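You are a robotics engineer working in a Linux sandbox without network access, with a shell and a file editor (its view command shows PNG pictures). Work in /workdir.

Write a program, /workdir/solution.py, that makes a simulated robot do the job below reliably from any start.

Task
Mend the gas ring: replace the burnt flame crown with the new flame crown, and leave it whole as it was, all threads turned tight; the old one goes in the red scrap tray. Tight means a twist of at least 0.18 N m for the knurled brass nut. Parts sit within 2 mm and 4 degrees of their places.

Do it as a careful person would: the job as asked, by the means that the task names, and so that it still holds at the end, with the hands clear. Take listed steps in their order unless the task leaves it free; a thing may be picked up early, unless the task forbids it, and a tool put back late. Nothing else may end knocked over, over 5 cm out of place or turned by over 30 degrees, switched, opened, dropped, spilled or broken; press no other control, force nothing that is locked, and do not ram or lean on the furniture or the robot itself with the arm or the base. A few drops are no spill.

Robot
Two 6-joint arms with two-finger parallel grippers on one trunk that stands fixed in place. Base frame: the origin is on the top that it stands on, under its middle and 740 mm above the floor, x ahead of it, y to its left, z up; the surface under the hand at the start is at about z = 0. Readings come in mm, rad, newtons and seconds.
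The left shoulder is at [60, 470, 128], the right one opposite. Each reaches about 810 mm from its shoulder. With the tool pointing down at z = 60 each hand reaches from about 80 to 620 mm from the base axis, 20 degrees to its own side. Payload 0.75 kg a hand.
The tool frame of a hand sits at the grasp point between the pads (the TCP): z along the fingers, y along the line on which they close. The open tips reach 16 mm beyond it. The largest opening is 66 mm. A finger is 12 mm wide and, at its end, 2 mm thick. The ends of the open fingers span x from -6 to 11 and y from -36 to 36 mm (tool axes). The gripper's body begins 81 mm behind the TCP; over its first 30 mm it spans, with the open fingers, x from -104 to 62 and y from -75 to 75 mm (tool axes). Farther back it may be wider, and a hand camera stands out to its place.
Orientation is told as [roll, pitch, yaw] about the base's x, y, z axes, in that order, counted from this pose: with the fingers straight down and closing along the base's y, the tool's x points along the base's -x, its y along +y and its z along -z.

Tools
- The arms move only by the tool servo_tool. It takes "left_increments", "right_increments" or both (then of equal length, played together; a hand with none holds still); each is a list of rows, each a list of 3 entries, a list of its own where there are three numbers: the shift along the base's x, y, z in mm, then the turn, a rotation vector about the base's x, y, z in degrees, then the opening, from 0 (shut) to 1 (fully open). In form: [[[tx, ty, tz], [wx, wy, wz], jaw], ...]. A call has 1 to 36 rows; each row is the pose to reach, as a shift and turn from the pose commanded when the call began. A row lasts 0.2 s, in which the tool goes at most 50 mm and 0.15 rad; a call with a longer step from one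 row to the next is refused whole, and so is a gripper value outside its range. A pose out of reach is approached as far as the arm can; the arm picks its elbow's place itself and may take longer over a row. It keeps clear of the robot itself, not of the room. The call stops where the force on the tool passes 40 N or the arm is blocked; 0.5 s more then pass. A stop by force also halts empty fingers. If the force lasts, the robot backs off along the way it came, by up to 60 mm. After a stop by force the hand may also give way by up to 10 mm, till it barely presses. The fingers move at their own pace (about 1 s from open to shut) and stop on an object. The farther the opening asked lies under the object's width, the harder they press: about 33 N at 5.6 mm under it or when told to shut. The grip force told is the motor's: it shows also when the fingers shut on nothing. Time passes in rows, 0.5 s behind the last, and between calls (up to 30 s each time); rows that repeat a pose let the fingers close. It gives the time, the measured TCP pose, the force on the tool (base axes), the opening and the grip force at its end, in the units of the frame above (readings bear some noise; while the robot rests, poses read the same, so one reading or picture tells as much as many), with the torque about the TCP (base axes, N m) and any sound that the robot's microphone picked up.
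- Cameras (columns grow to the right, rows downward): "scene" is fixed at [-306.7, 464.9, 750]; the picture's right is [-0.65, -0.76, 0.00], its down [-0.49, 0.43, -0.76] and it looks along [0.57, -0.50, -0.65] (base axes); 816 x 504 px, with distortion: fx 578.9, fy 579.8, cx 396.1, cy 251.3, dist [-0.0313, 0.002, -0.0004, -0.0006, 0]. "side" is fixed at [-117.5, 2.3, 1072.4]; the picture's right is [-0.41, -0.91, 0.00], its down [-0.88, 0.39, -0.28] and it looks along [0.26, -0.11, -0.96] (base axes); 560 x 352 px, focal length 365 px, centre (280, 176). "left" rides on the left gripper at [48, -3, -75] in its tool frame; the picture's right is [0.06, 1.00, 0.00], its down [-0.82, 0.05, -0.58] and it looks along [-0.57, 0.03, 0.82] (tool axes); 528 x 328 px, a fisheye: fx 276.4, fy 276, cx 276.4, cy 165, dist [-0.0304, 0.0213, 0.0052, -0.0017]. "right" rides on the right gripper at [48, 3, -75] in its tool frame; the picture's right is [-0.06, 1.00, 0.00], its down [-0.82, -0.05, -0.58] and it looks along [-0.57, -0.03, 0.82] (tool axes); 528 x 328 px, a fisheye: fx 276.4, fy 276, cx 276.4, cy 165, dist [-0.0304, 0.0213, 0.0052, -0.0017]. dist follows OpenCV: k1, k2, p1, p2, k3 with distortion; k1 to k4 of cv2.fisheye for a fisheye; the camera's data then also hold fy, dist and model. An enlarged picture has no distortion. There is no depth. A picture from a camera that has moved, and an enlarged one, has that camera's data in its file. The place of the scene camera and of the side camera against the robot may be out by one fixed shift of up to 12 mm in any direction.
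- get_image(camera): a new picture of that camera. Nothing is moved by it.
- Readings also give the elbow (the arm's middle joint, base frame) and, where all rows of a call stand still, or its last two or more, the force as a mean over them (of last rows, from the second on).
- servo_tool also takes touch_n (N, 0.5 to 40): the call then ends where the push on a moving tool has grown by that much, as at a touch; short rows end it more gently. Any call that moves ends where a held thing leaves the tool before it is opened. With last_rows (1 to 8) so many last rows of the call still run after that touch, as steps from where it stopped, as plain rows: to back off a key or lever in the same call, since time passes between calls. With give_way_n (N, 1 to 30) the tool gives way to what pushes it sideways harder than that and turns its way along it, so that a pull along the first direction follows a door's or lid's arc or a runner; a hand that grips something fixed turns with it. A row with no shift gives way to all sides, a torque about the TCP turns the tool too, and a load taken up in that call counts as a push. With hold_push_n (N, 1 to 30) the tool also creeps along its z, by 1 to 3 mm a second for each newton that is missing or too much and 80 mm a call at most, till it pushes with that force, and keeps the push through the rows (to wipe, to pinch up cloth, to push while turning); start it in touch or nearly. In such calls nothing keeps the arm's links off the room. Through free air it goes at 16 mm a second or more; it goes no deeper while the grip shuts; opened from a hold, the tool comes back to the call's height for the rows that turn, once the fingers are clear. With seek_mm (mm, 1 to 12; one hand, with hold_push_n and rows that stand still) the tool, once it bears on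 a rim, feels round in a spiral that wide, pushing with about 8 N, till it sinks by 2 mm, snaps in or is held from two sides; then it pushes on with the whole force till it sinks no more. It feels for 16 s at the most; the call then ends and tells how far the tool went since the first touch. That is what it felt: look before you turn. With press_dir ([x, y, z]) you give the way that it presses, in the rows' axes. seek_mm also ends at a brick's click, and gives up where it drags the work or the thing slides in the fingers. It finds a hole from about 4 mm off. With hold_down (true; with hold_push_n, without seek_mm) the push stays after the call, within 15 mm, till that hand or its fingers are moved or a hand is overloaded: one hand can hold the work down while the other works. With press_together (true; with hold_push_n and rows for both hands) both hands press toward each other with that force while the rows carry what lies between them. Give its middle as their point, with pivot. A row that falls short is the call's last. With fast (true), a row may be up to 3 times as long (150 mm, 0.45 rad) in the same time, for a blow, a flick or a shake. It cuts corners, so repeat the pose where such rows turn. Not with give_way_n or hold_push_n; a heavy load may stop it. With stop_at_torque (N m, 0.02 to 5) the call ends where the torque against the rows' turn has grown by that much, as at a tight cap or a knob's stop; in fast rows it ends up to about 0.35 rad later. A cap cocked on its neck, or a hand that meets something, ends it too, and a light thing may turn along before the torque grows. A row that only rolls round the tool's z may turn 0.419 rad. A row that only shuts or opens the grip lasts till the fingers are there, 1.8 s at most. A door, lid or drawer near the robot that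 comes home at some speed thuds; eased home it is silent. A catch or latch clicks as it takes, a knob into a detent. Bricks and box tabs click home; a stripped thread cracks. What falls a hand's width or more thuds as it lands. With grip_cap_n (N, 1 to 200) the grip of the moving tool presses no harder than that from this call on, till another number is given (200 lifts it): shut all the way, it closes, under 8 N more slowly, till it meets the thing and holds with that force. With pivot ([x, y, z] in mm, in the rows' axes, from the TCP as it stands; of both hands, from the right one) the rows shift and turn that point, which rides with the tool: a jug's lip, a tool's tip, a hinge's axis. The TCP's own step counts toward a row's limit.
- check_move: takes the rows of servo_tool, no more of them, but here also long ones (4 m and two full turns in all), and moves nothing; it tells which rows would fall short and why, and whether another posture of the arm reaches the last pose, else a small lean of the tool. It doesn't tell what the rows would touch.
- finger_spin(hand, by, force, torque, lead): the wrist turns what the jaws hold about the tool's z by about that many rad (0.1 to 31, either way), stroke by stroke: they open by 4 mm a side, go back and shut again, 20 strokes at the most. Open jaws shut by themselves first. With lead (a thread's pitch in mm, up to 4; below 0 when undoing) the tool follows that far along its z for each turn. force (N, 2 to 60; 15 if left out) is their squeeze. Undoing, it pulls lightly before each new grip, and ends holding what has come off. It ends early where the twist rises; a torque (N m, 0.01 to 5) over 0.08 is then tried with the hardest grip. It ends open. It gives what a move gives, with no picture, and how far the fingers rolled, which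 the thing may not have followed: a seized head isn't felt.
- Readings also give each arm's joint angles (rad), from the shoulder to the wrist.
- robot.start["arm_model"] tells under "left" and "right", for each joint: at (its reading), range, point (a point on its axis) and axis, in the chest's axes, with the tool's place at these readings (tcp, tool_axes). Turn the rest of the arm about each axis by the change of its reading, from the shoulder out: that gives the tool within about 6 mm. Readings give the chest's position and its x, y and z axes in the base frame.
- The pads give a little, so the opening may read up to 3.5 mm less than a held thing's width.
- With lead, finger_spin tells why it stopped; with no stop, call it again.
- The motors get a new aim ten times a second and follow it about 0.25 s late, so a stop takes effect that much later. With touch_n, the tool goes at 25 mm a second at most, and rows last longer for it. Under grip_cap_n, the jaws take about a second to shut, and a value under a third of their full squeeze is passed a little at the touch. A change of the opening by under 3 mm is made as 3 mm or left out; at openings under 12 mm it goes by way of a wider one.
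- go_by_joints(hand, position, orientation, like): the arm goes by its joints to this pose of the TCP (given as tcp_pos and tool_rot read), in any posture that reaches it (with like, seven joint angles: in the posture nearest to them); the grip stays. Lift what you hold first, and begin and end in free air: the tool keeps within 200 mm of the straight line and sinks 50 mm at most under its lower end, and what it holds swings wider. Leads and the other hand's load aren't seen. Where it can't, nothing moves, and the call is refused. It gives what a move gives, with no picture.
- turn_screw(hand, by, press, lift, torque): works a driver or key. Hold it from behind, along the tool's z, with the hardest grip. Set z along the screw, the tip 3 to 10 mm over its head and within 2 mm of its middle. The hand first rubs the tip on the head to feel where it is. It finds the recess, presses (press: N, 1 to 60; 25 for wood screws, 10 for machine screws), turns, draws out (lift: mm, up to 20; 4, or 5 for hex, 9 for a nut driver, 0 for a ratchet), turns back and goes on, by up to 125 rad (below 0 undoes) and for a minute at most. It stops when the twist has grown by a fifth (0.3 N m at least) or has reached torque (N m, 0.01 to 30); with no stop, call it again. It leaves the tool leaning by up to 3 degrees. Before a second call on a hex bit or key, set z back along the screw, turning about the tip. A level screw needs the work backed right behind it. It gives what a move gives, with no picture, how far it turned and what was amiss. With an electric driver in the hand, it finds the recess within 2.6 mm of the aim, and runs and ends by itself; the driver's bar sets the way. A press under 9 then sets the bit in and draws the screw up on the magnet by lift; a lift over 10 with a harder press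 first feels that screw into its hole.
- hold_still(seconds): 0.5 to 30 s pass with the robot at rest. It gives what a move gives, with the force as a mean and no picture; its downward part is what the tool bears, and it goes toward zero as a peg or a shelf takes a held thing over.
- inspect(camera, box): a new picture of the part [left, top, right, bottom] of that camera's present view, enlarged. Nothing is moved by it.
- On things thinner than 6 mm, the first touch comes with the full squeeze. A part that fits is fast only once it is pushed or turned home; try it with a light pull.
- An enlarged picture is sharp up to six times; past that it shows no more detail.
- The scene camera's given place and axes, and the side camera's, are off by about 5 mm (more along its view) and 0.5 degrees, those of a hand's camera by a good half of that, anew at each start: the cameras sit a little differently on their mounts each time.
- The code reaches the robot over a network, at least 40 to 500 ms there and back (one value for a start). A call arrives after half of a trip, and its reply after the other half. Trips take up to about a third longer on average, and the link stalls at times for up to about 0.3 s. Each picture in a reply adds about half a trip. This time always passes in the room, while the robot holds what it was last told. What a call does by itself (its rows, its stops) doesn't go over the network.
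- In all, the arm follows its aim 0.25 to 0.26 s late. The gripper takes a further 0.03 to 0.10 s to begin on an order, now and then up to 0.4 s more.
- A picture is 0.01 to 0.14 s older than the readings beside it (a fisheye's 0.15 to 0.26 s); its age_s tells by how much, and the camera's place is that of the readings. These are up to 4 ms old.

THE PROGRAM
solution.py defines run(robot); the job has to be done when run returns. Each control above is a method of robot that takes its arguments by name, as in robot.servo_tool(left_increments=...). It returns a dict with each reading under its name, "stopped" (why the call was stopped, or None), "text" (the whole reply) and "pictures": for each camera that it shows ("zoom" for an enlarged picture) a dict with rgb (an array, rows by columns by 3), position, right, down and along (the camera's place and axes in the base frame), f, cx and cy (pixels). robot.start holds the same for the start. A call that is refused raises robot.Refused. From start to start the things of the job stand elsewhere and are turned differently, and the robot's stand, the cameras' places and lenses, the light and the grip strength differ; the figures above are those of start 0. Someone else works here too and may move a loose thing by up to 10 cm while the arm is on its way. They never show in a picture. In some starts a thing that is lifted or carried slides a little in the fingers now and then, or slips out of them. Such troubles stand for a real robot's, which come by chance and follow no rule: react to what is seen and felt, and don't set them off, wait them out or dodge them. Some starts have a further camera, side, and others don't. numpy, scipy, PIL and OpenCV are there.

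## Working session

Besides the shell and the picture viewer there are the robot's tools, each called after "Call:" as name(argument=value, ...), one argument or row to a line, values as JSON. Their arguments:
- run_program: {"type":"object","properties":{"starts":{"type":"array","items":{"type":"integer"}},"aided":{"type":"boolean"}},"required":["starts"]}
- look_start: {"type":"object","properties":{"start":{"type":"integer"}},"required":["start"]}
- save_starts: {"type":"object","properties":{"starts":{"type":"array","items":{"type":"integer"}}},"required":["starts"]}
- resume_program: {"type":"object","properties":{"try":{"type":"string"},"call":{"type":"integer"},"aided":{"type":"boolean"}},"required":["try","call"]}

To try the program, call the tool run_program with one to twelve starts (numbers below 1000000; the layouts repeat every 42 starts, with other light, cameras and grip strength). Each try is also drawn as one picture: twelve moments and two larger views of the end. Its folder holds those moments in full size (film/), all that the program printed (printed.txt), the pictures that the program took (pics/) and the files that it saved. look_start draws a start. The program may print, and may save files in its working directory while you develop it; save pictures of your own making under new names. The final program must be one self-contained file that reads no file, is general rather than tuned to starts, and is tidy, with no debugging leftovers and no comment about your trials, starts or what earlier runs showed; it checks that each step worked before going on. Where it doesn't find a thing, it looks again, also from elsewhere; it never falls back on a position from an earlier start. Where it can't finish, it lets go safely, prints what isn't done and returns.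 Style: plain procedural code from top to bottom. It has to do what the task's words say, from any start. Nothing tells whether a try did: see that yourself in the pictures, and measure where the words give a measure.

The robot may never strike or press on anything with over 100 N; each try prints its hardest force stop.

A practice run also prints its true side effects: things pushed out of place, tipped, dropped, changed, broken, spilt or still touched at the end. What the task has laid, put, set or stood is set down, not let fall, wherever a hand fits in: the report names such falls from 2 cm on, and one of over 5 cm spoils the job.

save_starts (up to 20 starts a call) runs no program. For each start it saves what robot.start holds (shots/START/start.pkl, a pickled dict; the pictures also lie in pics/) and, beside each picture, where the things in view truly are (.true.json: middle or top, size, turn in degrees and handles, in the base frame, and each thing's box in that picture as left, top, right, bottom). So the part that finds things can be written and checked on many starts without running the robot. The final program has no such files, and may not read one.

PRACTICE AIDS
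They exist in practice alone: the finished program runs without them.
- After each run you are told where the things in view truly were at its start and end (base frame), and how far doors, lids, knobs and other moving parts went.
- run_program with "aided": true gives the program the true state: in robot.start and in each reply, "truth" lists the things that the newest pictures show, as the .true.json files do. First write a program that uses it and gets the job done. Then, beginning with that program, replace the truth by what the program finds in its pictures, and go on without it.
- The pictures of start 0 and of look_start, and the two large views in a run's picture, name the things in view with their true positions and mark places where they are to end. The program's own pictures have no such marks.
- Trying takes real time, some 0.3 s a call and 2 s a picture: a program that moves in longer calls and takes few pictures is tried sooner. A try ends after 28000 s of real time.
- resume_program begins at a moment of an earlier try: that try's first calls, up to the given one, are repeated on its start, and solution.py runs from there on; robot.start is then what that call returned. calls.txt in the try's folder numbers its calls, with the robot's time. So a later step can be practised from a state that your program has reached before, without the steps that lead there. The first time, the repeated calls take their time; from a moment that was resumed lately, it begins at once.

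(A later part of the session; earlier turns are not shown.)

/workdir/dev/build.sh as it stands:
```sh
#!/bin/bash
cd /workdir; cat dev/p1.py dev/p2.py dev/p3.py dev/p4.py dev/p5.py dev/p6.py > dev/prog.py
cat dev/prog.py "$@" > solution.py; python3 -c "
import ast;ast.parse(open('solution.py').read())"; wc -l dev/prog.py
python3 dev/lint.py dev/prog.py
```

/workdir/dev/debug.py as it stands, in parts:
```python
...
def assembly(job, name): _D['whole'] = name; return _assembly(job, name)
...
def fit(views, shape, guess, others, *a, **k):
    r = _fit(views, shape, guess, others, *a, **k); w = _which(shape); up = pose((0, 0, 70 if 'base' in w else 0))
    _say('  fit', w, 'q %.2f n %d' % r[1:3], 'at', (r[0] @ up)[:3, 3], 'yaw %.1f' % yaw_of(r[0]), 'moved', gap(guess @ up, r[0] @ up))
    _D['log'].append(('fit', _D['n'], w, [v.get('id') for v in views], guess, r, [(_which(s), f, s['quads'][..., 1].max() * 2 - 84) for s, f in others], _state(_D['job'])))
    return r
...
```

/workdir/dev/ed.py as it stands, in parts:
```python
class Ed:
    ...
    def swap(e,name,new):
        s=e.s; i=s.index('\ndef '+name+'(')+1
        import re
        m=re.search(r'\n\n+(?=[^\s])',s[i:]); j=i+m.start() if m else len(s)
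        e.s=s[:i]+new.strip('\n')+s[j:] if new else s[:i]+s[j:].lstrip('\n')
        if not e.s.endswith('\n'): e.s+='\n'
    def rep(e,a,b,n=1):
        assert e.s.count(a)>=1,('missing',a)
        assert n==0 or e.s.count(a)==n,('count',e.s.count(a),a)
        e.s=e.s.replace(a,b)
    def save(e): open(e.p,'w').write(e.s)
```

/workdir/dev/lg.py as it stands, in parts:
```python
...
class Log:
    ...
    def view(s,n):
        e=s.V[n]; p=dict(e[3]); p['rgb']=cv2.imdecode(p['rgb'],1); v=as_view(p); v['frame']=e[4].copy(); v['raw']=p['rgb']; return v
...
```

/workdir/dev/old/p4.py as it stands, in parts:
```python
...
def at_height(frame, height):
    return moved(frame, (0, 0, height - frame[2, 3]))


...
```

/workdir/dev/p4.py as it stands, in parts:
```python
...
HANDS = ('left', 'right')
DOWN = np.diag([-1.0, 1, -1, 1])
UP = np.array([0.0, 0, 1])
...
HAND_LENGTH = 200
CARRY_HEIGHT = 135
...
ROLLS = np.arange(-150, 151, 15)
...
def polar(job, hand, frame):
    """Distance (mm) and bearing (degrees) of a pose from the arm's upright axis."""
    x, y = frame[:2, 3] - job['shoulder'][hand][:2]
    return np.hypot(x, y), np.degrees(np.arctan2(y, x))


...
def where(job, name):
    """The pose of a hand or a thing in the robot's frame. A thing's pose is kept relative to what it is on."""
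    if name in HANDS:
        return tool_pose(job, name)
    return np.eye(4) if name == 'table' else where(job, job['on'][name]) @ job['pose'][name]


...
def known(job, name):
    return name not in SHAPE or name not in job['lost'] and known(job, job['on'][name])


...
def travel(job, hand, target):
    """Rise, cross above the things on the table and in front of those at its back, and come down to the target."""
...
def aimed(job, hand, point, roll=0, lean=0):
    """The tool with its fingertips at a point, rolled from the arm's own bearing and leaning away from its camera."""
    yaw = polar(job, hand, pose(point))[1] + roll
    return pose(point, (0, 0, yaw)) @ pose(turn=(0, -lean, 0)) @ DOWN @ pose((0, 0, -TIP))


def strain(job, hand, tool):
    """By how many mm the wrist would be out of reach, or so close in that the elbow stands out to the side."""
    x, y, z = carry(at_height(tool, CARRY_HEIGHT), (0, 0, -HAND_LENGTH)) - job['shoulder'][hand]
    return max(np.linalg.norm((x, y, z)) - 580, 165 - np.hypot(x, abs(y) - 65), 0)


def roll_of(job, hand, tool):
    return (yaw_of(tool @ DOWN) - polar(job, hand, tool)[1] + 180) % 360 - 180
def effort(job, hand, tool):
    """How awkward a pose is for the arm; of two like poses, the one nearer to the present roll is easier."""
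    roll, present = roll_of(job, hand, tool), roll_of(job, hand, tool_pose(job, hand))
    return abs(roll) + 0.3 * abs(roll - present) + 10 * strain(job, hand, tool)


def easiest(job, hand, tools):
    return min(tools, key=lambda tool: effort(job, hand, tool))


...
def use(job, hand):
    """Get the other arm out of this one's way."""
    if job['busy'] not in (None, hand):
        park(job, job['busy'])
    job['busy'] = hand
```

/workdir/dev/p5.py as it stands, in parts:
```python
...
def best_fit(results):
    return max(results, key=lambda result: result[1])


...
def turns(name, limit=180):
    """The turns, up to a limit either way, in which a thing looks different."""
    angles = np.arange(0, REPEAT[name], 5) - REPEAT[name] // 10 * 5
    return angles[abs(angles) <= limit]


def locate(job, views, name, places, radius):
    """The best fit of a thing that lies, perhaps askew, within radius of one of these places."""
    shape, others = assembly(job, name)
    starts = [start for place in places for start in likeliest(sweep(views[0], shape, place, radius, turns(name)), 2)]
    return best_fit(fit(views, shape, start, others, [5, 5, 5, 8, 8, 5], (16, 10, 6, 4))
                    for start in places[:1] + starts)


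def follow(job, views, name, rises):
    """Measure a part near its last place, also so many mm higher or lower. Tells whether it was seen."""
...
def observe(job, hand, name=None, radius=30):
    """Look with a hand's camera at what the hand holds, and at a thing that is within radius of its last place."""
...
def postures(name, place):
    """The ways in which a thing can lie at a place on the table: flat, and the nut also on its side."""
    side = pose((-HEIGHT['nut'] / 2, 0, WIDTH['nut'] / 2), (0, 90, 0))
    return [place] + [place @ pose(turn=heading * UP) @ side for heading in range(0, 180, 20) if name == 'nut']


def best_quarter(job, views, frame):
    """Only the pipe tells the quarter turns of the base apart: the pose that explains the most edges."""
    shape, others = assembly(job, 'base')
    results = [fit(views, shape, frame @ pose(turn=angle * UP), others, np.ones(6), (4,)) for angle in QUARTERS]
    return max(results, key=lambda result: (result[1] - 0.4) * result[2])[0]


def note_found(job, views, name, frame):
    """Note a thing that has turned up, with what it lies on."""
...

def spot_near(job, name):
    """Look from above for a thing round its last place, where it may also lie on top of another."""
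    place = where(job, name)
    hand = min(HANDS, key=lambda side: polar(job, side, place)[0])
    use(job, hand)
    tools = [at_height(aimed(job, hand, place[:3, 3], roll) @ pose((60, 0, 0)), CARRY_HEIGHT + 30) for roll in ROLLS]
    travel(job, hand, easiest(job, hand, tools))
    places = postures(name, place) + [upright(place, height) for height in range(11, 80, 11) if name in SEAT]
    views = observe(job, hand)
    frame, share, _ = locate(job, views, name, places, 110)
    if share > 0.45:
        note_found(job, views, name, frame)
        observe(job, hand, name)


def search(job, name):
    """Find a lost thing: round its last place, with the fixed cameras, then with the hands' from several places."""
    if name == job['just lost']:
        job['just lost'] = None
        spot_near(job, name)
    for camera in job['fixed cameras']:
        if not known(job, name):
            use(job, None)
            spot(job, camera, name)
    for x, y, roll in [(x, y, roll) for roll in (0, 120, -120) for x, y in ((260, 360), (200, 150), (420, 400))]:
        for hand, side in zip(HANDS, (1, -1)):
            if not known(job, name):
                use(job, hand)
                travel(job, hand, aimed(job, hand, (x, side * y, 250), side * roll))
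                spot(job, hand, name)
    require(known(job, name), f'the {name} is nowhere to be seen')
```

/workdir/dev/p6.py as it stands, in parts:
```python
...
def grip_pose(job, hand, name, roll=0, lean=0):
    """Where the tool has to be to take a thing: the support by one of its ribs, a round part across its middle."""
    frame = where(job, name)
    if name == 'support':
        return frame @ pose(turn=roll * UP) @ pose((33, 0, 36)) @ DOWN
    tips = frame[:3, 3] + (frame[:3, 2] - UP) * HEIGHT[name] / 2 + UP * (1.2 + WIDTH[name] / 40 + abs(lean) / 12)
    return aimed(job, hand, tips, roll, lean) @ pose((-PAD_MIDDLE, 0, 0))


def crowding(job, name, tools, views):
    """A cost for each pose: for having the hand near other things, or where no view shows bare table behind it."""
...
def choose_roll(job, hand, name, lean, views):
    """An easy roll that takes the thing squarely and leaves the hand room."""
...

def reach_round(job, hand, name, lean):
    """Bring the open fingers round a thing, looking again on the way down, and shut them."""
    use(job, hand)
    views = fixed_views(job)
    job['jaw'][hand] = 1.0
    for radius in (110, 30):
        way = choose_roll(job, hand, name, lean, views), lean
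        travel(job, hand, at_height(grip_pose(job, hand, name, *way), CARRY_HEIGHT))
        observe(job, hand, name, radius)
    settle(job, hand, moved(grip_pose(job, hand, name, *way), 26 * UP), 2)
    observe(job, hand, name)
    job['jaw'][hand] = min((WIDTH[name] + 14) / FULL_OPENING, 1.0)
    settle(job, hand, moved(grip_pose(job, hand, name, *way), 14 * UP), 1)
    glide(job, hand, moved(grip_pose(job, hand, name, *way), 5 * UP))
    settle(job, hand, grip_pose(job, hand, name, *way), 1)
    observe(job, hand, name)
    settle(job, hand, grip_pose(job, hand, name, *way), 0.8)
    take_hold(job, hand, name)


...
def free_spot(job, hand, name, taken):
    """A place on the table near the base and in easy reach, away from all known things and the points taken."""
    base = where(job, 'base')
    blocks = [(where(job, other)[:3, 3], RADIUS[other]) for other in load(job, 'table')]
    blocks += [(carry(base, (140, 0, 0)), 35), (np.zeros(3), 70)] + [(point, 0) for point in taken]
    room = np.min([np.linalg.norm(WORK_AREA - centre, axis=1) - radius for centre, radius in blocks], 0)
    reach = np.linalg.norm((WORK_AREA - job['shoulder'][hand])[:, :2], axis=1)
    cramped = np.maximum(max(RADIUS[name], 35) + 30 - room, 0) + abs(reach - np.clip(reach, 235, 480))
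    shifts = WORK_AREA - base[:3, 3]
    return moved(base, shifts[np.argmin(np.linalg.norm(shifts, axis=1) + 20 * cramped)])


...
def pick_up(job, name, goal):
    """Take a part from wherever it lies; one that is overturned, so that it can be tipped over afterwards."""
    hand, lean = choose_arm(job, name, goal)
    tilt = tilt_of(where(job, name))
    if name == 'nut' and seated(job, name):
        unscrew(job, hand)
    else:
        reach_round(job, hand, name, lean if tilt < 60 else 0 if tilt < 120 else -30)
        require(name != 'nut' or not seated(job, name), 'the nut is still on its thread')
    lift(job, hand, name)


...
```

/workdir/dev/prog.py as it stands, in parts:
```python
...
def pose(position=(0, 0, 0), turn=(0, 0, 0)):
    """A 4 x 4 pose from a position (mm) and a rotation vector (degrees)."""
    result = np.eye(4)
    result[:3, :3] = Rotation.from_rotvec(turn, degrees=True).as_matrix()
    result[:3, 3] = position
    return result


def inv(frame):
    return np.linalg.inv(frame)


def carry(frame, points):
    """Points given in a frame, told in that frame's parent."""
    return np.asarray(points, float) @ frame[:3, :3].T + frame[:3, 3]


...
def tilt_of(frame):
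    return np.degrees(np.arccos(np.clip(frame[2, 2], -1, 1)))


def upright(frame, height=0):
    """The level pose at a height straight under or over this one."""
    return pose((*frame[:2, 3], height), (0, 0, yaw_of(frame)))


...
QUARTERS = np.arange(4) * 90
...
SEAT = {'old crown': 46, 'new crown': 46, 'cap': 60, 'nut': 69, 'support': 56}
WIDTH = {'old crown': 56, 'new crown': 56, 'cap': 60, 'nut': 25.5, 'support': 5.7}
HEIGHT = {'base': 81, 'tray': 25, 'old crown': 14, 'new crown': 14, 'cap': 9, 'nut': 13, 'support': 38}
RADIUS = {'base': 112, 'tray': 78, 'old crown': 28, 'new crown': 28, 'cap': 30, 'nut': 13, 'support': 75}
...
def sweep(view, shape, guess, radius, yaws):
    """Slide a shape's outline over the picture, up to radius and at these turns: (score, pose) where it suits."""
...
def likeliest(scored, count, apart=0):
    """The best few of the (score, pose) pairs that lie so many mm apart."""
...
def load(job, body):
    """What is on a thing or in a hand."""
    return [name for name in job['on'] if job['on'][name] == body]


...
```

```bash
cd /workdir && n=$(grep -n "bring  cap base" runs/039_start152/trace.txt | head -1 | cut -d: -f1); tail -n +$n runs/039_start152/trace.txt | grep -v "  fit \|trim\|observe\|TRUE [nsro]" | cut -c1-190 | head -80
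```

```text
 377  bring  cap base
 377   reach_round  left cap 0
 379    choose_roll  left cap 0 [,]
 379    = choose_roll -60
 380    settle [282.4  95.2 135. ] 5 calls 1 left [-1.    1.2   0.69 -0.06  0.1  -0.11] F [ 0.2 -0.4 -1.7]
 382    settle [ 98.7 100.4 135. ] 5 calls 1 left [-0.35 -3.14 -3.41  0.49 -0.17  0.4 ] F [ 0.3  1.7 -0.4]
 384    choose_roll  left cap 0 [,]
 384    = choose_roll -60
 385    settle [ 99.3 100.  135. ] 5 calls 0 left [ 0.31 -2.05  0.5  -0.45  0.08 -0.01] F [-0.3  3.5 -0.9]
 389    settle [ 99.3 100.2  44.7] 2 calls 2 left [0.19 0.28 1.32 0.31 0.14 0.21] F [ 0.1 -0.9  1.5]
 393    settle [ 97.8 100.1  32.7] 1 calls 2 left [-0.04 -0.7   0.23 -0.12 -0.14 -0.65] F [-0.5 -1.1  1.6]
 395    settle [ 97.8 100.1  18.7] 1 calls 1 left [-0.14 -0.5   0.33  0.07 -0.02  0.26] F [-0.3 -0.5  1.4]
 397    settle [ 97.3 100.2  18.7] 0.8 calls 0 left [-0.56 -0.42  0.46  0.13  0.09  0.19] F [-0.3 -0.5  1.4]
 398    jaw 0 -> 58.6 32.6 shift [-0.1   0.2  -0.3   0.06 -0.1  -0.12]
 398   lift  left cap
 399       TRUE cap ([93.0, 104.0], [0.0, 10.0], -91.0, 1)
 400       TRUE cap ([93.0, 107.0], [0.0, 11.0], -91.0, 1)
 401       TRUE cap ([93.0, 106.0], [2.0, 12.0], -91.0, 1)
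 402       TRUE cap ([93.0, 102.0], [9.0, 18.0], -91.0, 0)
 403       TRUE cap ([93.0, 103.0], [12.0, 21.0], -91.0, 0)
 404       TRUE cap ([93.0, 102.0], [17.0, 26.0], -91.0, 0)
 405       TRUE cap ([93.0, 102.0], [22.0, 31.0], -91.0, 0)
 406       TRUE cap ([93.0, 98.0], [0.0, 9.0], -88.0, 0)
 406    STOPPED servo_tool stopped in row 5 (left hand): the held thing left the tool; the commanded pose is now the measured one
 406   TROUBLE the cap slipped out of the fingers
 406  back_off 
 407   jaw 19.4 -> 19.0 0.1 shift [ 0.   -0.5   0.2  -0.12  0.06 -0.11]
 409   jaw 66 -> 65.5 0.0 shift [ 0.2   0.3   0.    0.02 -0.13 -0.  ]
 410   jaw 75.5 -> 65.5 0.0 shift [0. 0. 0. 0. 0. 0.]
 412   jaw 66 -> 65.5 0.0 shift [0. 0. 0. 0. 0. 0.]
 412  bring  cap base
 412   spot_near  cap
 414    settle [ 93.3 156.3 165. ] 5 calls 1 left [-1.55 -0.19 -0.44  0.02  0.02 -0.4 ] F [ 1.2 -3.6  0.8]
 418   reach_round  left cap 0
 420    choose_roll  left cap 0 [,]
 420    = choose_roll -60
 422    settle [100.4  94.2 135. ] 5 calls 1 left [-2.67  0.3   0.4  -0.06 -0.27  0.05] F [-0.4  4.8 -2.3]
 424    choose_roll  left cap 0 [,]
 424    = choose_roll -60
 425    settle [ 99.2  95.8 135. ] 5 calls 0 left [ 0.14  2.21  0.86  0.01 -0.28  0.41] F [ 0.6  2.  -0.8]
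 429    settle [99.3 95.3 44.7] 2 calls 2 left [ 0.45 -0.29  1.03 -0.12  0.13 -0.11] F [0.6 0.5 1.4]
 432    settle [97.5 95.6 32.7] 1 calls 1 left [-0.99 -0.01 -0.46  0.06  0.05 -0.14] F [ 0.1 -1.   1.9]
 434    settle [97.5 95.6 18.7] 1 calls 1 left [-0.09  0.59 -0.46  0.14 -0.04  0.14] F [ 0.3 -0.5  1.7]
 437    settle [97.1 95.7 18.7] 0.8 calls 1 left [-0.5  -0.48 -0.32 -0.23  0.12  0.09] F [-0.1  0.6  1.5]
 438    jaw 0 -> 58.8 32.7 shift [-0.4   0.2  -0.1   0.04  0.16  0.12]
 438   lift  left cap
 439       TRUE cap ([93.0, 99.0], [0.0, 9.0], -89.0, 0)
 440       TRUE cap ([92.0, 104.0], [0.0, 11.0], -89.0, 1)
 441       TRUE cap ([92.0, 102.0], [2.0, 13.0], -89.0, 1)
 442       TRUE cap ([93.0, 100.0], [6.0, 16.0], -89.0, 0)
 443       TRUE cap ([93.0, 98.0], [11.0, 21.0], -89.0, 0)
 444       TRUE cap ([93.0, 98.0], [16.0, 26.0], -89.0, 0)
 445       TRUE cap ([93.0, 98.0], [23.0, 32.0], -89.0, 0)
 446       TRUE cap ([92.0, 98.0], [0.0, 9.0], -90.0, 0)
 446    STOPPED servo_tool stopped in row 4 (left hand): the held thing left the tool; the commanded pose is now the measured one
 446   TROUBLE the cap slipped out of the fingers
 446  back_off 
 447   jaw 18.9 -> 19.0 0.0 shift [ 0.1  -0.9   0.1  -0.22 -0.09 -0.06]
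 449   jaw 66 -> 65.5 0.0 shift [ 0.2  -0.6   2.2  -0.09 -0.07 -0.  ]
 450   jaw 75.5 -> 65.5 0.0 shift [0. 0. 0. 0. 0. 0.]
 452   jaw 66 -> 65.5 0.0 shift [0. 0. 0. 0. 0. 0.]
 452  bring  cap base
 452   spot_near  cap
 455    settle [ 92.2 153.9 165. ] 5 calls 2 left [-1.78 -0.44  0.38 -0.51 -0.21 -0.48] F [-0.2 -4.9  1.4]
 459   reach_round  left cap 0
 461    choose_roll  left cap 0 [,]
 461    = choose_roll -60
 463    settle [100.   94.8 135. ] 5 calls 1 left [-1.82  0.15  0.94  0.27 -0.1   0.21] F [ 0.   3.6 -1.2]
 465    choose_roll  left cap 0 [,]
 465    = choose_roll -60
 466    settle [ 98.7  96.3 135. ] 5 calls 0 left [-0.86  0.22  0.21 -0.24 -0.11  0.11] F [-0.4  3.7 -0.4]
 470    settle [98.8 96.4 44.7] 2 calls 2 left [ 1.34  1.04  0.12  0.04 -0.04  0.07] F [-0.2 -0.7  1.3]
 477    settle [96.6 96.3 32.7] 1 calls 5 left [-0.1   0.74  0.19  0.69 -0.21  0.12] F [ 0.1 -3.3 -1.7]
 479    settle [96.6 96.3 18.7] 1 calls 1 left [-0.6   0.04 -0.41  0.34  0.25 -0.27] F [ 0.6 -0.3  2.4]
 482    settle [96.1 96.5 18.7] 0.8 calls 1 left [-0.1  -0.23  0.65  0.13  0.08 -0.58] F [0.2 0.8 1.8]
 483       TRUE cap ([92.0, 99.0], [0.0, 9.0], -90.0, 0)
 483    jaw 0 -> 58.6 33.2 shift [-0.2   0.3  -0.1   0.1   0.22 -0.4 ]
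 483   lift  left cap
 484       TRUE cap ([92.0, 102.0], [0.0, 10.0], -90.0, 1)
 485       TRUE cap ([92.0, 103.0], [0.0, 10.0], -90.0, 1)
```

```bash
cd /workdir && n=$(grep -n "^ 485" runs/039_start152/trace.txt | head -1 | cut -d: -f1); tail -n +$n runs/039_start152/trace.txt | grep -v "  fit \|observe\|TRUE [nsro]\|jaw\|choose" | cut -c1-170 | head -42; cat dev/steps.py
```

```text
 485       TRUE cap ([92.0, 103.0], [0.0, 10.0], -90.0, 1)
 486       TRUE cap ([92.0, 101.0], [3.0, 13.0], -90.0, 1)
 487       TRUE cap ([91.0, 100.0], [8.0, 18.0], -90.0, 1)
 488       TRUE cap ([92.0, 98.0], [14.0, 23.0], -90.0, 0)
 489       TRUE cap ([92.0, 100.0], [18.0, 27.0], -90.0, 0)
 490       TRUE cap ([92.0, 99.0], [23.0, 32.0], -90.0, 0)
 491       TRUE cap ([91.0, 96.0], [116.0, 125.0], -92.0, 0)
 491    settle [ 96.  97. 135.] 4 calls 1 left [-0.5   3.6   1.05 -0.1   0.35  0.12] F [ 0.2  0.5 -4.3]
 491   put_on  left cap
 492       TRUE cap ([89.0, 93.0], [0.0, 9.0], -93.0, 0)
 492    STOPPED servo_tool stopped in row 3 (left hand): the held thing left the tool; the commanded pose is now the measured one
 492    SOUND heard: thud
 492   TROUBLE the cap slipped out of the fingers
 492  back_off 
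 498  bring  cap base
 498   spot_near  cap
 499    settle [123.6 152.5 165. ] 5 calls 0 left [ 0.96  2.2  -0.35 -2.16 -1.66  0.81] F [ 0.5 -4.3  0.7]
 503       trim [ 3.18 -3.4  -1.15]
 503   reach_round  left cap 0
 508    settle [ 96.   91.2 135. ] 5 calls 2 left [-0.65 -0.13 -0.08  0.51 -0.02  0.4 ] F [ 0.   3.6 -0.7]
 510       trim [ 2.31 -3.4  -1.14]
 511    settle [ 95.3  90.6 135. ] 5 calls 0 left [-0.83  0.64 -0.31 -0.06  0.07  0.41] F [ 1.   3.  -0.7]
 513       trim [ 2.24 -3.41 -1.14]
 515    settle [95.7 91.1 44.7] 2 calls 2 left [-0.12 -0.74  1.26 -1.16  0.13 -0.37] F [-0.6  0.3 -0.1]
 517       trim [ 2.09 -3.41 -1.15]
 519    settle [93.5 91.1 32.7] 1 calls 2 left [-0.1  -0.14 -1.69 -0.19  0.05 -0.42] F [ 0.4 -1.4  0.5]
 544   TROUBLE the hand did not get to its place
 544  back_off 
 550  bring  cap base
 550   reach_round  left cap 0
 553    settle [ 93.9  90.7 135. ] 5 calls 0 left [ 1.25  0.07  1.31 -1.03 -0.01  0.64] F [ 0.1 -0.3 -1.7]
 555       trim [ 2.08 -3.41 -1.14]
 556    settle [ 95.6  90.2 135. ] 5 calls 0 left [ 0.21  3.98 -4.18  1.74 -0.1  -0.54] F [ 0.8 -4.6  1.2]
 558       trim [ 2.43 -3.41 -1.14]
 561    settle [95.4 90.7 44.7] 2 calls 3 left [-0.21 -1.14  2.07  0.07 -0.13  0.37] F [-0.7  1.5  1.2]
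 563       trim [ 1.96 -3.42 -1.15]
 567    settle [93.2 91.2 32.7] 1 calls 4 left [ 0.06  0.18 -0.26 -0.04 -0.56 -0.59] F [-0.5 -0.1  0.9]
 592   TROUBLE the hand did not get to its place
 592  back_off 
 598  bring  cap base
 598   reach_round  left cap 0
 601    settle [ 93.5  90.8 135. ] 5 calls 0 left [-0.89 -0.3   1.04 -1.4  -0.01  0.25] F [ 0.8  0.  -2. ]
import sys,pickle; sys.path.insert(0,'dev')
from prog import *
np.set_printoptions(precision=1,suppress=True,linewidth=220,formatter={'float':lambda x:'%5.1f'%x})
L=pickle.load(open(sys.argv[1]+'/log.pkl','rb')); h=sys.argv[2]; a,b=int(sys.argv[3]),int(sys.argv[4])
M=L[0][2]['arm_model'][h] if 'arm_model' in L[0][2] else None
def T(r):
    f=pose(r[h+'_tcp_pos']); f[:3,:3]=Rotation.from_euler('xyz',r[h+'_tool_rot']).as_matrix(); return f
def jac(r):
    F=pose((0,0,128)); cols=[]
    for j in (0,1,3,4,5,6):
        ax=np.array(M['axis'][j]); p=np.array(M['point'][j]); w=F[:3,:3]@ax
        cols.append(np.r_[np.radians(np.cross(w,r[h+'_tcp_pos']-carry(F,p))),w])
        F=F@pose(p,ax*np.degrees(r[h+'_joint angles'][j]-M['at'][j]))@pose(-p)
    return np.transpose(cols)
last=L[0][2]
for e in L:
    if e[0]=='call' and h+'_tcp_pos' in e[4]:
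        r=e[4]
        if a<=e[1]<=b:
            rows=e[3].get(h+'_increments'); c=np.r_[rows[-1][0],rows[-1][1]] if rows else np.zeros(6); m=gap(T(last),T(r)); J=jac(r)
            if len(sys.argv)>5: print(e[1],'%.1f'%(r['time_s']-last['time_s']),'cmd',10*np.linalg.solve(J,c),'mov',10*np.linalg.solve(J,m))
            else: print(e[1],'%.1f'%(r['time_s']-last['time_s']),len(rows or []),'cmd',c,'mov',m,'F',np.array(r[h+'_wrist_force']),r[h+'_width'])
        last=r
```

```bash
cd /workdir && sed -n 535,765p runs/039_start131/trace.txt | grep -v "trim\|TRUE [nsro]\|jaw\|choose" | awk '!/  fit / || $5>0.42' | cut -c1-165 | head -90
```

```text
 323    settle [262.2 -13.   78.7] 1 calls 9 left [ 0.27  0.04 -1.1  -0.65  0.21  0.18] F [ 1.3  3.9 -0.3]
 323    observe  right cap
 325       fit +base q 0.81 n 868 at [261.44 -15.31  69.99] yaw -96.4 moved [ 0.03 -0.15 -0.01 -0.04 -0.05  0.22]
 325       fit base q 0.75 n 595 at [261.46 -15.25  70.03] yaw -96.4 moved [ 0.01  0.06  0.05 -0.08  0.01 -0.  ]
 325       fit cap q 0.91 n 283 at [261.38 -14.93  60.01] yaw -96.8 moved [-0.02 -0.08  0.01 -0.09  0.17 -0.4 ]
 325       fit cap q 0.91 n 281 at [261.37 -14.93  60.  ] yaw -97.3 moved [-0.    0.   -0.   -0.    0.   -0.51]
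 325       part cap [-0.29 -0.11 60.  ] tilt 0.0 yaw -0.9 True ([262.0, -21.0], [60.0, 69.0], -102.0, 0)
 325    settle [262.2 -13.1  78.7] 0.8 calls 0 left [ 0.28 -0.1  -1.07 -0.77  0.17  0.18] F [ 1.3  3.9 -0.3]
 326   lift  right cap
 327       TRUE cap ([261.0, -22.0], [60.0, 69.0], -102.0, 0)
 328       TRUE cap ([261.0, -22.0], [62.0, 72.0], -103.0, 0)
 329       TRUE cap ([262.0, -21.0], [70.0, 79.0], -103.0, 0)
 330       TRUE cap ([262.0, -21.0], [74.0, 83.0], -103.0, 0)
 331       TRUE cap ([262.0, -20.0], [77.0, 86.0], -103.0, 0)
 332       TRUE cap ([262.0, -19.0], [81.0, 91.0], -104.0, 0)
 333       TRUE cap ([262.0, -19.0], [115.0, 124.0], -103.0, 0)
 333    settle [262.8 -12.6 135. ] 4 calls 1 left [-0.3  -1.   -0.07  0.06 -0.15 -0.06] F [ 0.1  0.1 -3.5]
 333   set_down  right cap table
 333    free_spot  right cap [[ 100. -160.    0.],[ 280. -250.    0.]]
 333    = free_spot [ 190. -260.    0.]
 334       TRUE cap ([244.0, -75.0], [36.0, 85.0], -100.0, 40)
 334    STOPPED servo_tool stopped in row 6 (right hand): the held thing left the tool; the commanded pose is now the measured one
 334   TROUBLE the cap slipped out of the fingers
 334  back_off 
 340  bring  cap table
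 340   spot_near  cap
 341    settle [ 205.7 -175.   165. ] 5 calls 0 left [-1.86 -1.57 -0.57 -0.29  0.29  0.04] F [1.1 3.3 0.5]
 341    observe  right
 343   park  right
 344    settle [ 260.  -360.1  266. ] 5 calls 0 left [ 4.5  -1.5   2.73  0.37 -0.62 -0.49] F [ 0.1  0.3 -2. ]
 344   spot  side cap
 349   spot  scene cap
 355   settle [260. 360. 266.] 5 calls 0 left [-1.3   1.4  -0.9  -0.15  0.08  0.2 ] F [ 1.  -0.8  2.4]
 355   spot  left cap
 360   park  left
 361    settle [260.  359.9 266. ] 5 calls 0 left [-0.4   0.4   0.5   0.    0.   -0.11] F [ 0.9 -1.1  1.6]
 362   settle [ 260. -360.  266.] 5 calls 0 left [ 1.2   0.5  -0.87 -0.23 -0.03  0.26] F [-1.6  0.4 -3.6]
 362   spot  right cap
 367   park  right
 368    settle [ 260.  -360.1  266. ] 5 calls 0 left [-0.7   0.8  -0.17  0.12  0.05  0.12] F [-2.3 -1.4 -3. ]
 369   settle [200. 150. 266.] 5 calls 0 left [ 1.3  -3.3   1.1  -0.38 -0.42 -0.19] F [-0.7  3.6 -2.8]
 369   spot  left cap
 374   park  left
 375    settle [260.  359.9 266. ] 5 calls 0 left [-2.4   2.7  -1.8   0.25  0.45  0.07] F [ 2.2 -2.5  1.5]
 376   settle [ 200. -150.  266.] 5 calls 0 left [-2.6   2.5   0.63  0.08 -0.03 -0.31] F [-0.9 -2.4 -2.4]
 376   spot  right cap
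 380      fit +cap q 0.47 n 38 at [274.57 297.03  -4.62] yaw -101.7 moved [ 1.57  9.03 -4.62 -2.75  0.7   0.32]
 380      fit +cap q 0.50 n 38 at [274.6 297.3  -4.8] yaw -101.6 moved [ 2.3   8.6  -4.8  -2.72  0.63  0.43]
 380      fit +cap q 0.55 n 38 at [275.51 303.23  -8.85] yaw -102.1 moved [ 1.11  1.93 -8.85 -2.44  0.11 -0.14]
 381   park  right
 382    settle [ 260.  -360.1  266. ] 5 calls 0 left [-0.2  -3.5  -3.47 -0.24  0.48 -0.26] F [1.4 0.5 1. ]
 383   settle [420. 400. 266.] 5 calls 0 left [ 4.2   1.    2.9  -0.04 -0.22  0.18] F [-4.3  0.8 -2.2]
 383   spot  left cap
 388   park  left
 390    settle [260.  359.9 266. ] 5 calls 1 left [ 0.8  -0.4  -3.4   0.75 -1.13 -0.11] F [ 1.2 -0.8  0. ]
 391   settle [ 420. -400.  266.] 5 calls 0 left [ 4.1   0.    3.33  0.1  -0.43  0.35] F [-4.2 -0.4 -2.3]
 391   spot  right cap
 396   park  right
 398    settle [ 260.  -360.1  266. ] 5 calls 1 left [ 0.4   1.   -2.47 -1.09 -1.07  0.1 ] F [ 2.4 -0.1  2.3]
 399   settle [260. 360. 266.] 5 calls 0 left [ 1.7   1.2  -1.8  -0.68 -0.3   0.4 ] F [-0.3 -0.9  0.2]
 399   spot  left cap
 401   park  left
 402    settle [260.  359.9 266. ] 5 calls 0 left [-0.5   0.5   0.2  -0.25 -0.45 -0.62] F [ 0.5 -0.3  0.6]
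 404   settle [ 260. -360.  266.] 5 calls 1 left [-3.2  -0.6  -3.17 -0.39  0.41  1.12] F [2.7 1.  1.6]
 404   spot  right cap
 408   park  right
 410    settle [ 260.  -360.1  266. ] 5 calls 1 left [ 1.5   0.6   3.93 -0.05 -0.72 -0.83] F [-2.  -1.3 -2.3]
 411   settle [200. 150. 266.] 5 calls 0 left [ 0.1  -1.7   3.3  -1.54  0.14  0.11] F [-1.4  3.6 -1.8]
 411   spot  left cap
 415      fit +cap q 0.55 n 48 at [315.64 271.34 -12.17] yaw -101.2 moved [  3.64   4.34 -12.17  -0.08  -1.98   0.73]
 415      fit +cap q 0.53 n 48 at [315.74 271.49 -12.33] yaw -102.3 moved [  5.84   6.59 -12.33  -0.22  -1.68  -0.37]
 415  bring  old crown tray
 415   reach_round  right old crown 0
 415    park  left
 416     settle [260.  359.9 266. ] 5 calls 0 left [-2.3   2.7  -3.5   0.48 -1.63 -0.12] F [ 2.4 -2.2  1.6]
```

```bash
cd /workdir && export OPENBLAS_NUM_THREADS=1 && python3 dev/steps.py runs/039_start152 left 518 528; python3 - <<'E'
import pickle
L=pickle.load(open('/workdir/runs/039_start152/log.pkl','rb'))
for e in L:
    if e[0]=='call' and e[1] in (520,523,540): print(e[1], [l for l in e[4]['text'].split('\n') if not l.startswith(('right','chest'))])
E
python3 dev/lg.py 1.0 2 039_start131:342,345,350,377
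```

```text
518 1.7 3 cmd [ -2.3  -0.7 -10.6  -1.2   0.1  -0.7] mov [ -2.1  -0.8  -8.7  -1.1   0.1  -0.3] F [ -0.3  -0.6   1.9] 65.5
519 1.2 3 cmd [ -0.2   0.1  -2.4   0.4   0.1   0.0] mov [ -0.1   0.2  -0.2   0.1  -0.0   0.0] F [  0.4  -1.4   0.5] 65.5
520 0.8 3 cmd [ -0.1  -0.1 -10.7  -0.2   0.1  -0.4] mov [ -0.1   0.2  -0.2  -0.0   0.0  -0.1] F [  0.8  -0.7   1.2] 65.5
521 0.9 3 cmd [ -0.0  -0.3 -15.5  -0.2   0.1  -0.3] mov [  0.0   0.1  -0.1   0.0   0.0   0.0] F [  1.1  -0.8   1.0] 65.5
522 0.8 3 cmd [ -0.0  -0.4 -15.4  -0.2   0.1  -0.3] mov [ -0.1   0.1   0.0   0.0   0.0   0.0] F [  0.7  -0.7   1.4] 65.5
523 0.8 3 cmd [  0.1  -0.5 -15.4  -0.2   0.1  -0.3] mov [ -0.1   0.1  -0.2   0.1   0.1   0.0] F [  0.3  -0.9   1.7] 65.5
524 0.9 3 cmd [  0.2  -0.6 -15.2  -0.3  -0.0  -0.3] mov [  0.0   0.1  -0.1   0.0   0.0   0.0] F [  0.4  -0.1   1.0] 65.5
525 0.8 3 cmd [  0.2  -0.7 -15.1  -0.3  -0.0  -0.3] mov [  0.0   0.1  -0.1   0.0   0.0   0.0] F [  0.1  -0.6   1.3] 65.5
526 0.8 3 cmd [  0.2  -0.8 -15.0  -0.3  -0.0  -0.3] mov [ -0.1   0.1  -0.1   0.0   0.0   0.0] F [  1.7  -0.7   2.0] 65.5
527 0.9 3 cmd [  0.3  -0.9 -14.9  -0.3  -0.0  -0.3] mov [  0.3   0.2  -0.1   0.1  -0.1  -0.0] F [ -0.1   0.2   1.6] 65.5
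528 0.8 3 cmd [ -0.0  -1.1 -14.8  -0.3   0.1  -0.3] mov [  0.0   0.1  -0.1   0.0   0.0   0.0] F [ -0.4  -0.1   1.3] 65.5
520 ['time_s: 625.0', 'left_tcp_pos: [93.5, 91.4, 32.1]', 'left_tool_rot: [0.011, 0.064, -2.519]', 'left_wrist_force: [0.8, -0.7, 1.2]', 'left_moment: [0.04, -0.04, 0.02]', 'left_width: 65.5', 'left_grasp_force: 0.2', 'left_joint angles: [1.513, 0.271, 0.0, 1.901, -0.072, 0.997, -0.965]', 'left_elbow: [67.9, 333.1, 401.1]', "left hand out of reach, approached as far as the arm can: row 1 (row 1: the arm would meet the robot's body; short by 11.0 mm and 0.0 rad)", "left joints allow a turn about the tool's z of: [2.094, -4.014]"]
523 ['time_s: 627.5', 'left_tcp_pos: [93.3, 91.7, 31.8]', 'left_tool_rot: [0.009, 0.064, -2.519]', 'left_wrist_force: [0.3, -0.9, 1.7]', 'left_moment: [0.04, -0.01, 0.04]', 'left_width: 65.5', 'left_grasp_force: 0.0', 'left_joint angles: [1.515, 0.271, 0.0, 1.902, -0.072, 0.997, -0.965]', 'left_elbow: [67.9, 333.1, 401.1]', "left hand out of reach, approached as far as the arm can: row 1 (row 1: the arm would meet the robot's body; short by 16.0 mm and 0.0 rad)", "left joints allow a turn about the tool's z of: [2.094, -4.014]"]
540 ['time_s: 641.7', 'left_tcp_pos: [92.9, 92.9, 30.7]', 'left_tool_rot: [0.005, 0.066, -2.52]', 'left_wrist_force: [0.8, 1.0, 0.2]', 'left_moment: [0.0, 0.02, -0.03]', 'left_width: 65.5', 'left_grasp_force: 0.0', 'left_joint angles: [1.515, 0.272, 0.0, 1.906, -0.072, 0.997, -0.965]', 'left_elbow: [67.9, 332.0, 401.0]', "left hand out of reach, approached as far as the arm can: row 1 (row 1: the arm would meet the robot's body; short by 14.0 mm and 0.017 rad)", "left joints allow a turn about the tool's z of: [2.094, -4.014]"]
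```

View /tmp/m.png

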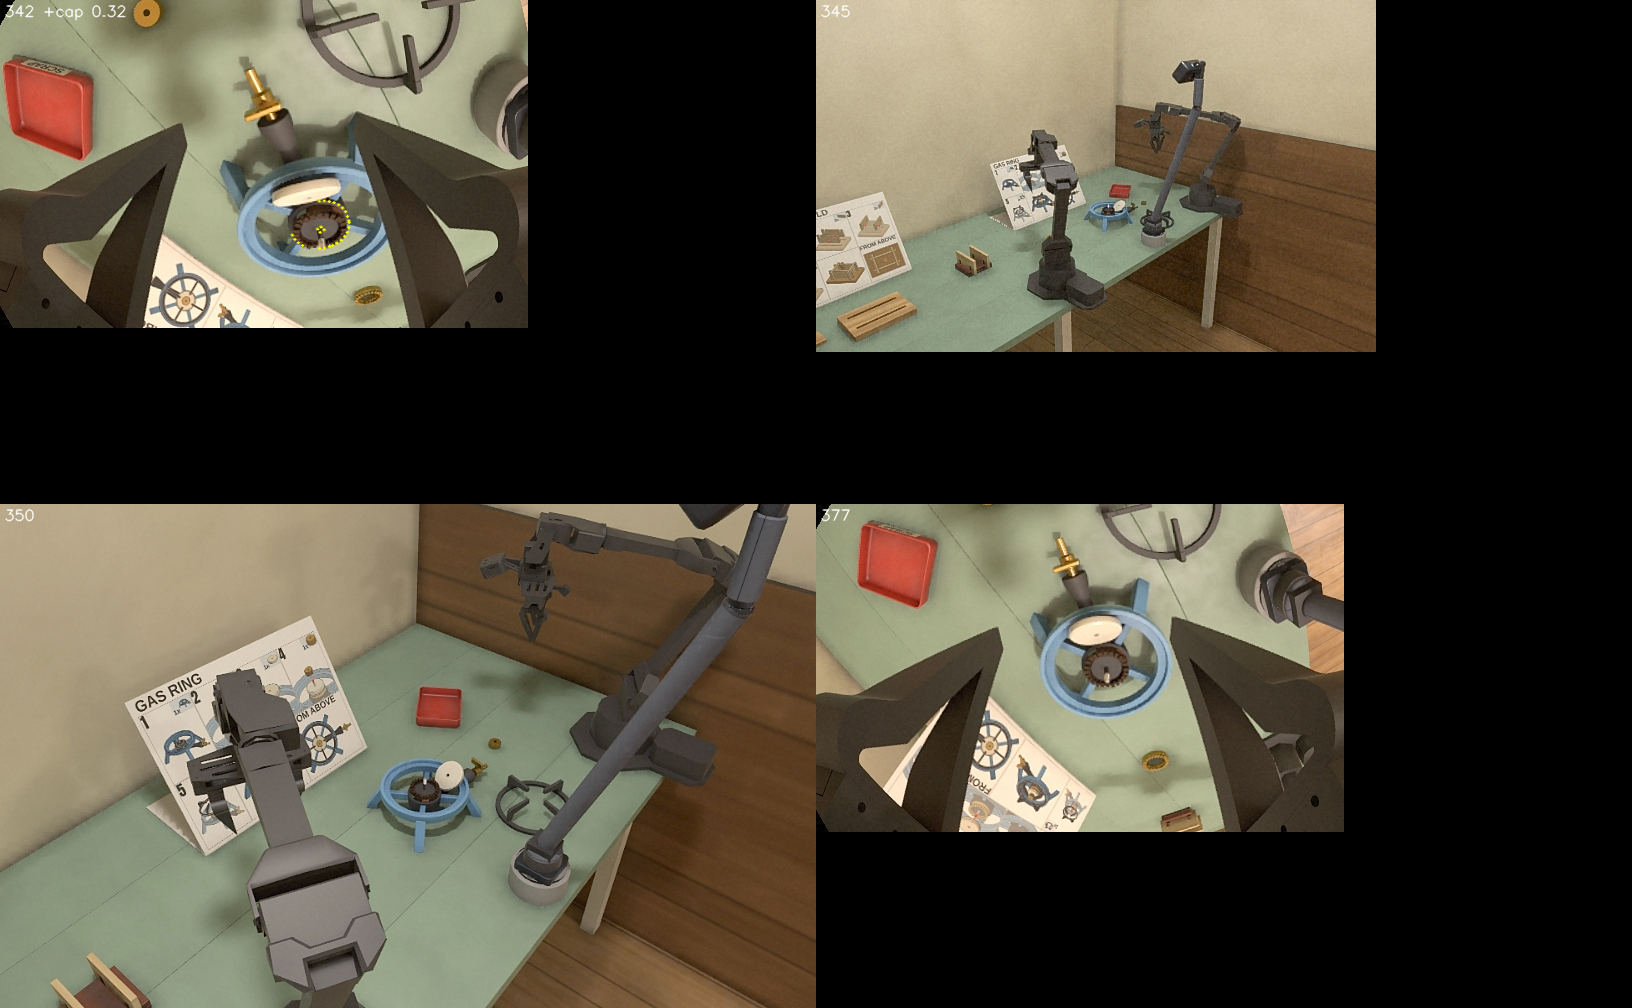

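```bash
cd /workdir && cat dev/mkresume.py dev/ed.py; echo ----; cat dev/flip.py | head -50; echo ----; cat dev/exp5.py | head -40; mkdir -p dev/old/v39 && cp dev/p[1-6].py dev/old/v39/
```

```text
import sys,pickle,base64
L=pickle.load(open(sys.argv[1]+'/log.pkl','rb')); n=int(sys.argv[2])
S=[e for e in L if e[0]=='enter' and e[1]>=n and (len(sys.argv)<4 or e[2]==sys.argv[3])][0]
print('# state at',S[1],S[2],file=sys.stderr)
print("def restore(job):\n    import base64; job.update(pickle.loads(base64.b64decode(%r)))\nSEED_TRUTH=False\n"%base64.b64encode(pickle.dumps(S[4])))
print("_AM=%r"%L[0][2].get('arm_model'))
print("_run2=run\ndef run(robot):\n    robot.start.setdefault('arm_model',_AM)\n    if 'left_tcp_pos' not in robot.start: robot.start.update({k:v for k,v in robot.hold_still(seconds=0.5).items()})\n    _run2(robot)\n")
class Ed:
    def __init__(s,p): s.p=p; s.s=open(p).read()
    def swap(e,name,new):
        s=e.s; i=s.index('\ndef '+name+'(')+1
        import re
        m=re.search(r'\n\n+(?=[^\s])',s[i:]); j=i+m.start() if m else len(s)
        e.s=s[:i]+new.strip('\n')+s[j:] if new else s[:i]+s[j:].lstrip('\n')
        if not e.s.endswith('\n'): e.s+='\n'
    def rep(e,a,b,n=1):
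        assert e.s.count(a)>=1,('missing',a)
        assert n==0 or e.s.count(a)==n,('count',e.s.count(a),a)
        e.s=e.s.replace(a,b)
    def save(e): open(e.p,'w').write(e.s)
----
import sys,glob,os; sys.path.insert(0,'/workdir/dev')
from lg import *
FL={'029_start0':390,'030_start0':390}
out={}
for run in sorted(glob.glob('runs/02[2-9]_*')+glob.glob('runs/03*')):
    if not os.path.exists(run+'/log.pkl'): continue
    g=Log(run); best={}
    for f in g.F:
        if f[2] in('nut','+nut') and len(f[3])==2 and f[7]['on']['nut']=='table' and f[5][1]>best.get(f[3][1],(0,0.45))[1]: best[f[3][1]]=f[5]
    T=[e[1] for e in g.L if e[0]=='enter' and e[2]=='spot_near']
    for n,(frame,q,_) in best.items():
        tr=g.V[n][6].get('nut')
        if tilt_of(frame)>45 or tr is None or tr[3]==90: continue
        v=g.view(n); a=np.arange(24)*np.pi/12
        c=np.array([np.c_[r*np.cos(a),r*np.sin(a),np.full(24,13)] for r in (3.8,5.3)])
        s=cv2.remap(v['rgb'],project(v,carry(frame,c)).astype(np.float32),None,cv2.INTER_LINEAR)[...,0]
        out.setdefault((tr[3]>100,v['frame'][2,3]<150),[]).append(round(float(np.median(s[0]/s[1])),2))
for k,v in out.items(): print('flipped %d close %d'%k,len(v),sorted(v) if k[0] else sorted(v)[:14])
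----
def run(robot):
    r = robot.start; log=[]
    c = np.array(truth(r,'knurled brass nut')['centre']); nc=np.array(truth(r,'new flame crown')['centre']); tr=np.array(truth(r,'red scrap tray')['centre'])
    def zz(tag,cam,box):
        p = robot.inspect(camera=cam, box=box)['pictures']['zoom']; log.append((tag,cam,slim(r),p))
    park={'left':[280,480,170],'right':[280,-600,170]}
    for h in park:
        r = line(robot, r, h, [280,park[h][1],280], yawR(0))
        r = line(robot, r, h, park[h], yawR(0))
        for jaw in (0.15,0.55,1):
            r = robot.servo_tool(**{h+'_increments':[[[0,0,0],[0,0,0],jaw]]*2}); zz('fing',h,[130,30,410,230])
    r = line(robot, r, 'right', tr+[0,0,80], yawR(0)); zz('tray','right',[100,0,450,120])
    r = line(robot, r, 'right', tr+[0,0,50], yawR(70)); zz('tray','right',[100,0,450,120])
    r = line(robot, r, 'right', park['right'], yawR(0))
    az=np.degrees(np.arctan2(nc[1]-470,nc[0]-60))
    for y,z in ((0,60),(-50,30),(50,30)):
        r = line(robot, r, 'left', nc+[0,0,z+10], yawR(az+y)); zz('nc','left',[170,10,370,200])
    r = line(robot, r, 'left', park['left'], yawR(0))
    for h,sy in (('left',470),('right',-470)):
        if np.hypot(c[0]-60,c[1]-sy)>545: continue
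        az=np.degrees(np.arctan2(c[1]-sy,c[0]-60))
        for y,z in ((0,100),(0,55),(-60,55),(-120,55),(60,55),(120,55),(0,55)):
            r = line(robot, r, h, c+[0,0,z], yawR(az+y/2))
            r = line(robot, r, h, c+[0,0,z], yawR(az+y)); zz('ring',h,[110,0,430,140])
            if y in (0,60): zz('ringc',h,[190,20,350,190])
        r = line(robot, r, h, park[h], yawR(0))
    pickle.dump((slim(robot.start),log),open('log.pkl','wb'))
```

```bash
cd /workdir && export OPENBLAS_NUM_THREADS=1 && python3 - <<'E'
import sys; sys.path.insert(0,'dev')
from ed import Ed
e=Ed('dev/p4.py')
e.swap('strain','''
def strain(job, hand, tool):
    """By how many mm the wrist is out of reach, so close in that the elbow stands out, or too near the trunk."""
    x, y, z = carry(at_height(tool, CARRY_HEIGHT), (0, 0, -HAND_LENGTH)) - job['shoulder'][hand]
    from_trunk = min(np.hypot(*point[:2]) for point in carry(tool, [(-60, 0, -100), (50, 0, -100)]))
    return max(np.linalg.norm((x, y, z)) - 580, 165 - np.hypot(x, abs(y) - 65), 105 - from_trunk, 0)
''')
e.save()
e=Ed('dev/p5.py')
e.swap('locate','''
def locate(job, views, name, places, radius):
    """The best fit of a thing that lies, perhaps askew, within radius of one of these places."""
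    shape, others = assembly(job, name)
    scored = [pair for place in places
              for pair in sorted(sweep(views[0], shape, place, radius, turns(name)), key=lambda pair: -pair[0])[:2]]
    return best_fit(fit(views, shape, start, others, [5, 5, 5, 8, 8, 5], (16, 10, 6, 4))
                    for start in places[:1] + likeliest(scored, 24))
''')
e.rep('''def best_quarter(''','''def slants(name, place):
    """The ways in which a round part can lean on something over a place."""
    return [upright(place, height) @ pose(turn=heading * UP) @ pose(turn=(0, tilt, 0)) @ pose(-HEIGHT[name] / 2 * UP)
            for tilt, heights in ((20, (16, 56, 72)), (40, (24, 56, 72)), (60, (30, 56)), (80, (30, 56)))
            for height in heights for heading in range(0, 360, 30)]


def best_quarter(''')
e.swap('spot_near','''
def spot_near(job, name, centre, rolls):
    """Look from above for a thing round a known place, where it may also lie on or lean against another."""
    place = upright(where(job, centre))
    hand = min(HANDS, key=lambda side: polar(job, side, place)[0])
    use(job, hand)
    tools = [at_height(aimed(job, hand, place[:3, 3], roll) @ pose((60, 0, 0)), CARRY_HEIGHT + 30) for roll in rolls]
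    travel(job, hand, easiest(job, hand, tools))
    places = postures(name, place) + [upright(place, height) for height in range(11, 80, 11) if name in SEAT]
    views = observe(job, hand)
    best = locate(job, views, name, places, 110)
    if best[1] < 0.65 and RADIUS[name] <= RADIUS['cap']:
        best = best_fit([best, locate(job, views, name, slants(name, place), 90)])
    if best[1] > 0.45:
        note_found(job, views, name, best[0])
        observe(job, hand, name)
''')
e.rep("        spot_near(job, name)\n","        spot_near(job, name, name, ROLLS)\n")
e.rep('''    for x, y, roll in [(x, y, roll)''','''    for rolls in np.split(ROLLS, 3):
        if not known(job, name) and name in SEAT and known(job, 'base'):
            spot_near(job, name, 'base', rolls)
    for x, y, roll in [(x, y, roll)''')
e.rep('"""Find a lost thing: round its last place, with the fixed cameras, then with the hands\' from several places."""','"""Find a lost thing: round its last place, with the fixed cameras, on the base, then from several places."""')
e.save()
e=Ed('dev/p6.py')
e.rep("    tips = frame[:3, 3] + (frame[:3, 2] - UP) * HEIGHT[name] / 2 + UP * (1.2 + WIDTH[name] / 40 + abs(lean) / 12)\n",
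"""    dip = max(abs(lean) / 12 - 5 * np.hypot(*frame[:2, 2]), 0)  # of a leaning fingertip's corner
    tips = frame[:3, 3] + (frame[:3, 2] - UP) * HEIGHT[name] / 2 + UP * (1.2 + WIDTH[name] / 40 + dip)
""")
e.swap('choose_roll','''
def choose_way(job, hand, name, leans, views):
    """An easy roll and one of these leans, which take the thing squarely and leave the hand room."""
    ways = [(roll, lean) for roll in (QUARTERS if name == 'support' else ROLLS) for lean in leans]
    tools = [grip_pose(job, hand, name, *way) for way in ways]
    holds = [DOWN @ inv(tool) @ where(job, name) for tool in tools]
    cost = [effort(job, hand, tool) + 5000 * max(abs(hold[1, 2]) - 0.1, 0) + 5 * tilt_of(hold)
            for tool, hold in zip(tools, holds)]
    if job['on'][name] == 'table' and name != 'support':
        cost += crowding(job, name, tools, views)
    return ways[np.argmin(cost)]
''')
e.rep("def reach_round(job, hand, name, lean):","def reach_round(job, hand, name, leans):")
e.rep("way = choose_roll(job, hand, name, lean, views), lean","way = choose_way(job, hand, name, leans, views)")
e.rep("reach_round(job, hand, name, lean if tilt < 60 else 0 if tilt < 120 else -30)",
      "leans = [lean] if tilt < 15 else range(-30, 31, 15) if tilt < 75 else [0] if tilt < 120 else [-30]\n        reach_round(job, hand, name, leans)")
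e.rep("(np.zeros(3), 70)","(np.zeros(3), 105)")
e.save()
E
sed -i 's/choose_roll/choose_way/' dev/debug.py; dev/build.sh dev/debug.py
cat > /tmp/t1.py <<'E'
import sys,time,copy; sys.path.insert(0,'/workdir/dev')
from lg import *
g=Log('runs/039_start131')
for ns in ((342,343),(377,)):
    job=copy.deepcopy(g.job(ns[0])); vs=[g.view(n) for n in ns]; place=upright(where(job,'cap'))
    t=time.time(); r=locate(job,vs,'cap',slants('cap',place),90); print(time.time()-t, r[1:], carry(r[0],(0,0,4.5)), tilt_of(r[0]), where(job,'base')[:3,3])
E
python3 /tmp/t1.py
```

```text
1236 dev/prog.py
unused: ['run'] long lines: []
5.1050732135772705 (0.9178082191780822, 73) [235.44 -66.54  62.29] 39.81606326477297 [261.45 -15.23   0.  ]
4.413093328475952 (0.36666666666666664, 23) [237.92 -67.78  65.86] 39.87765204734329 [261.45 -15.23   0.  ]
```

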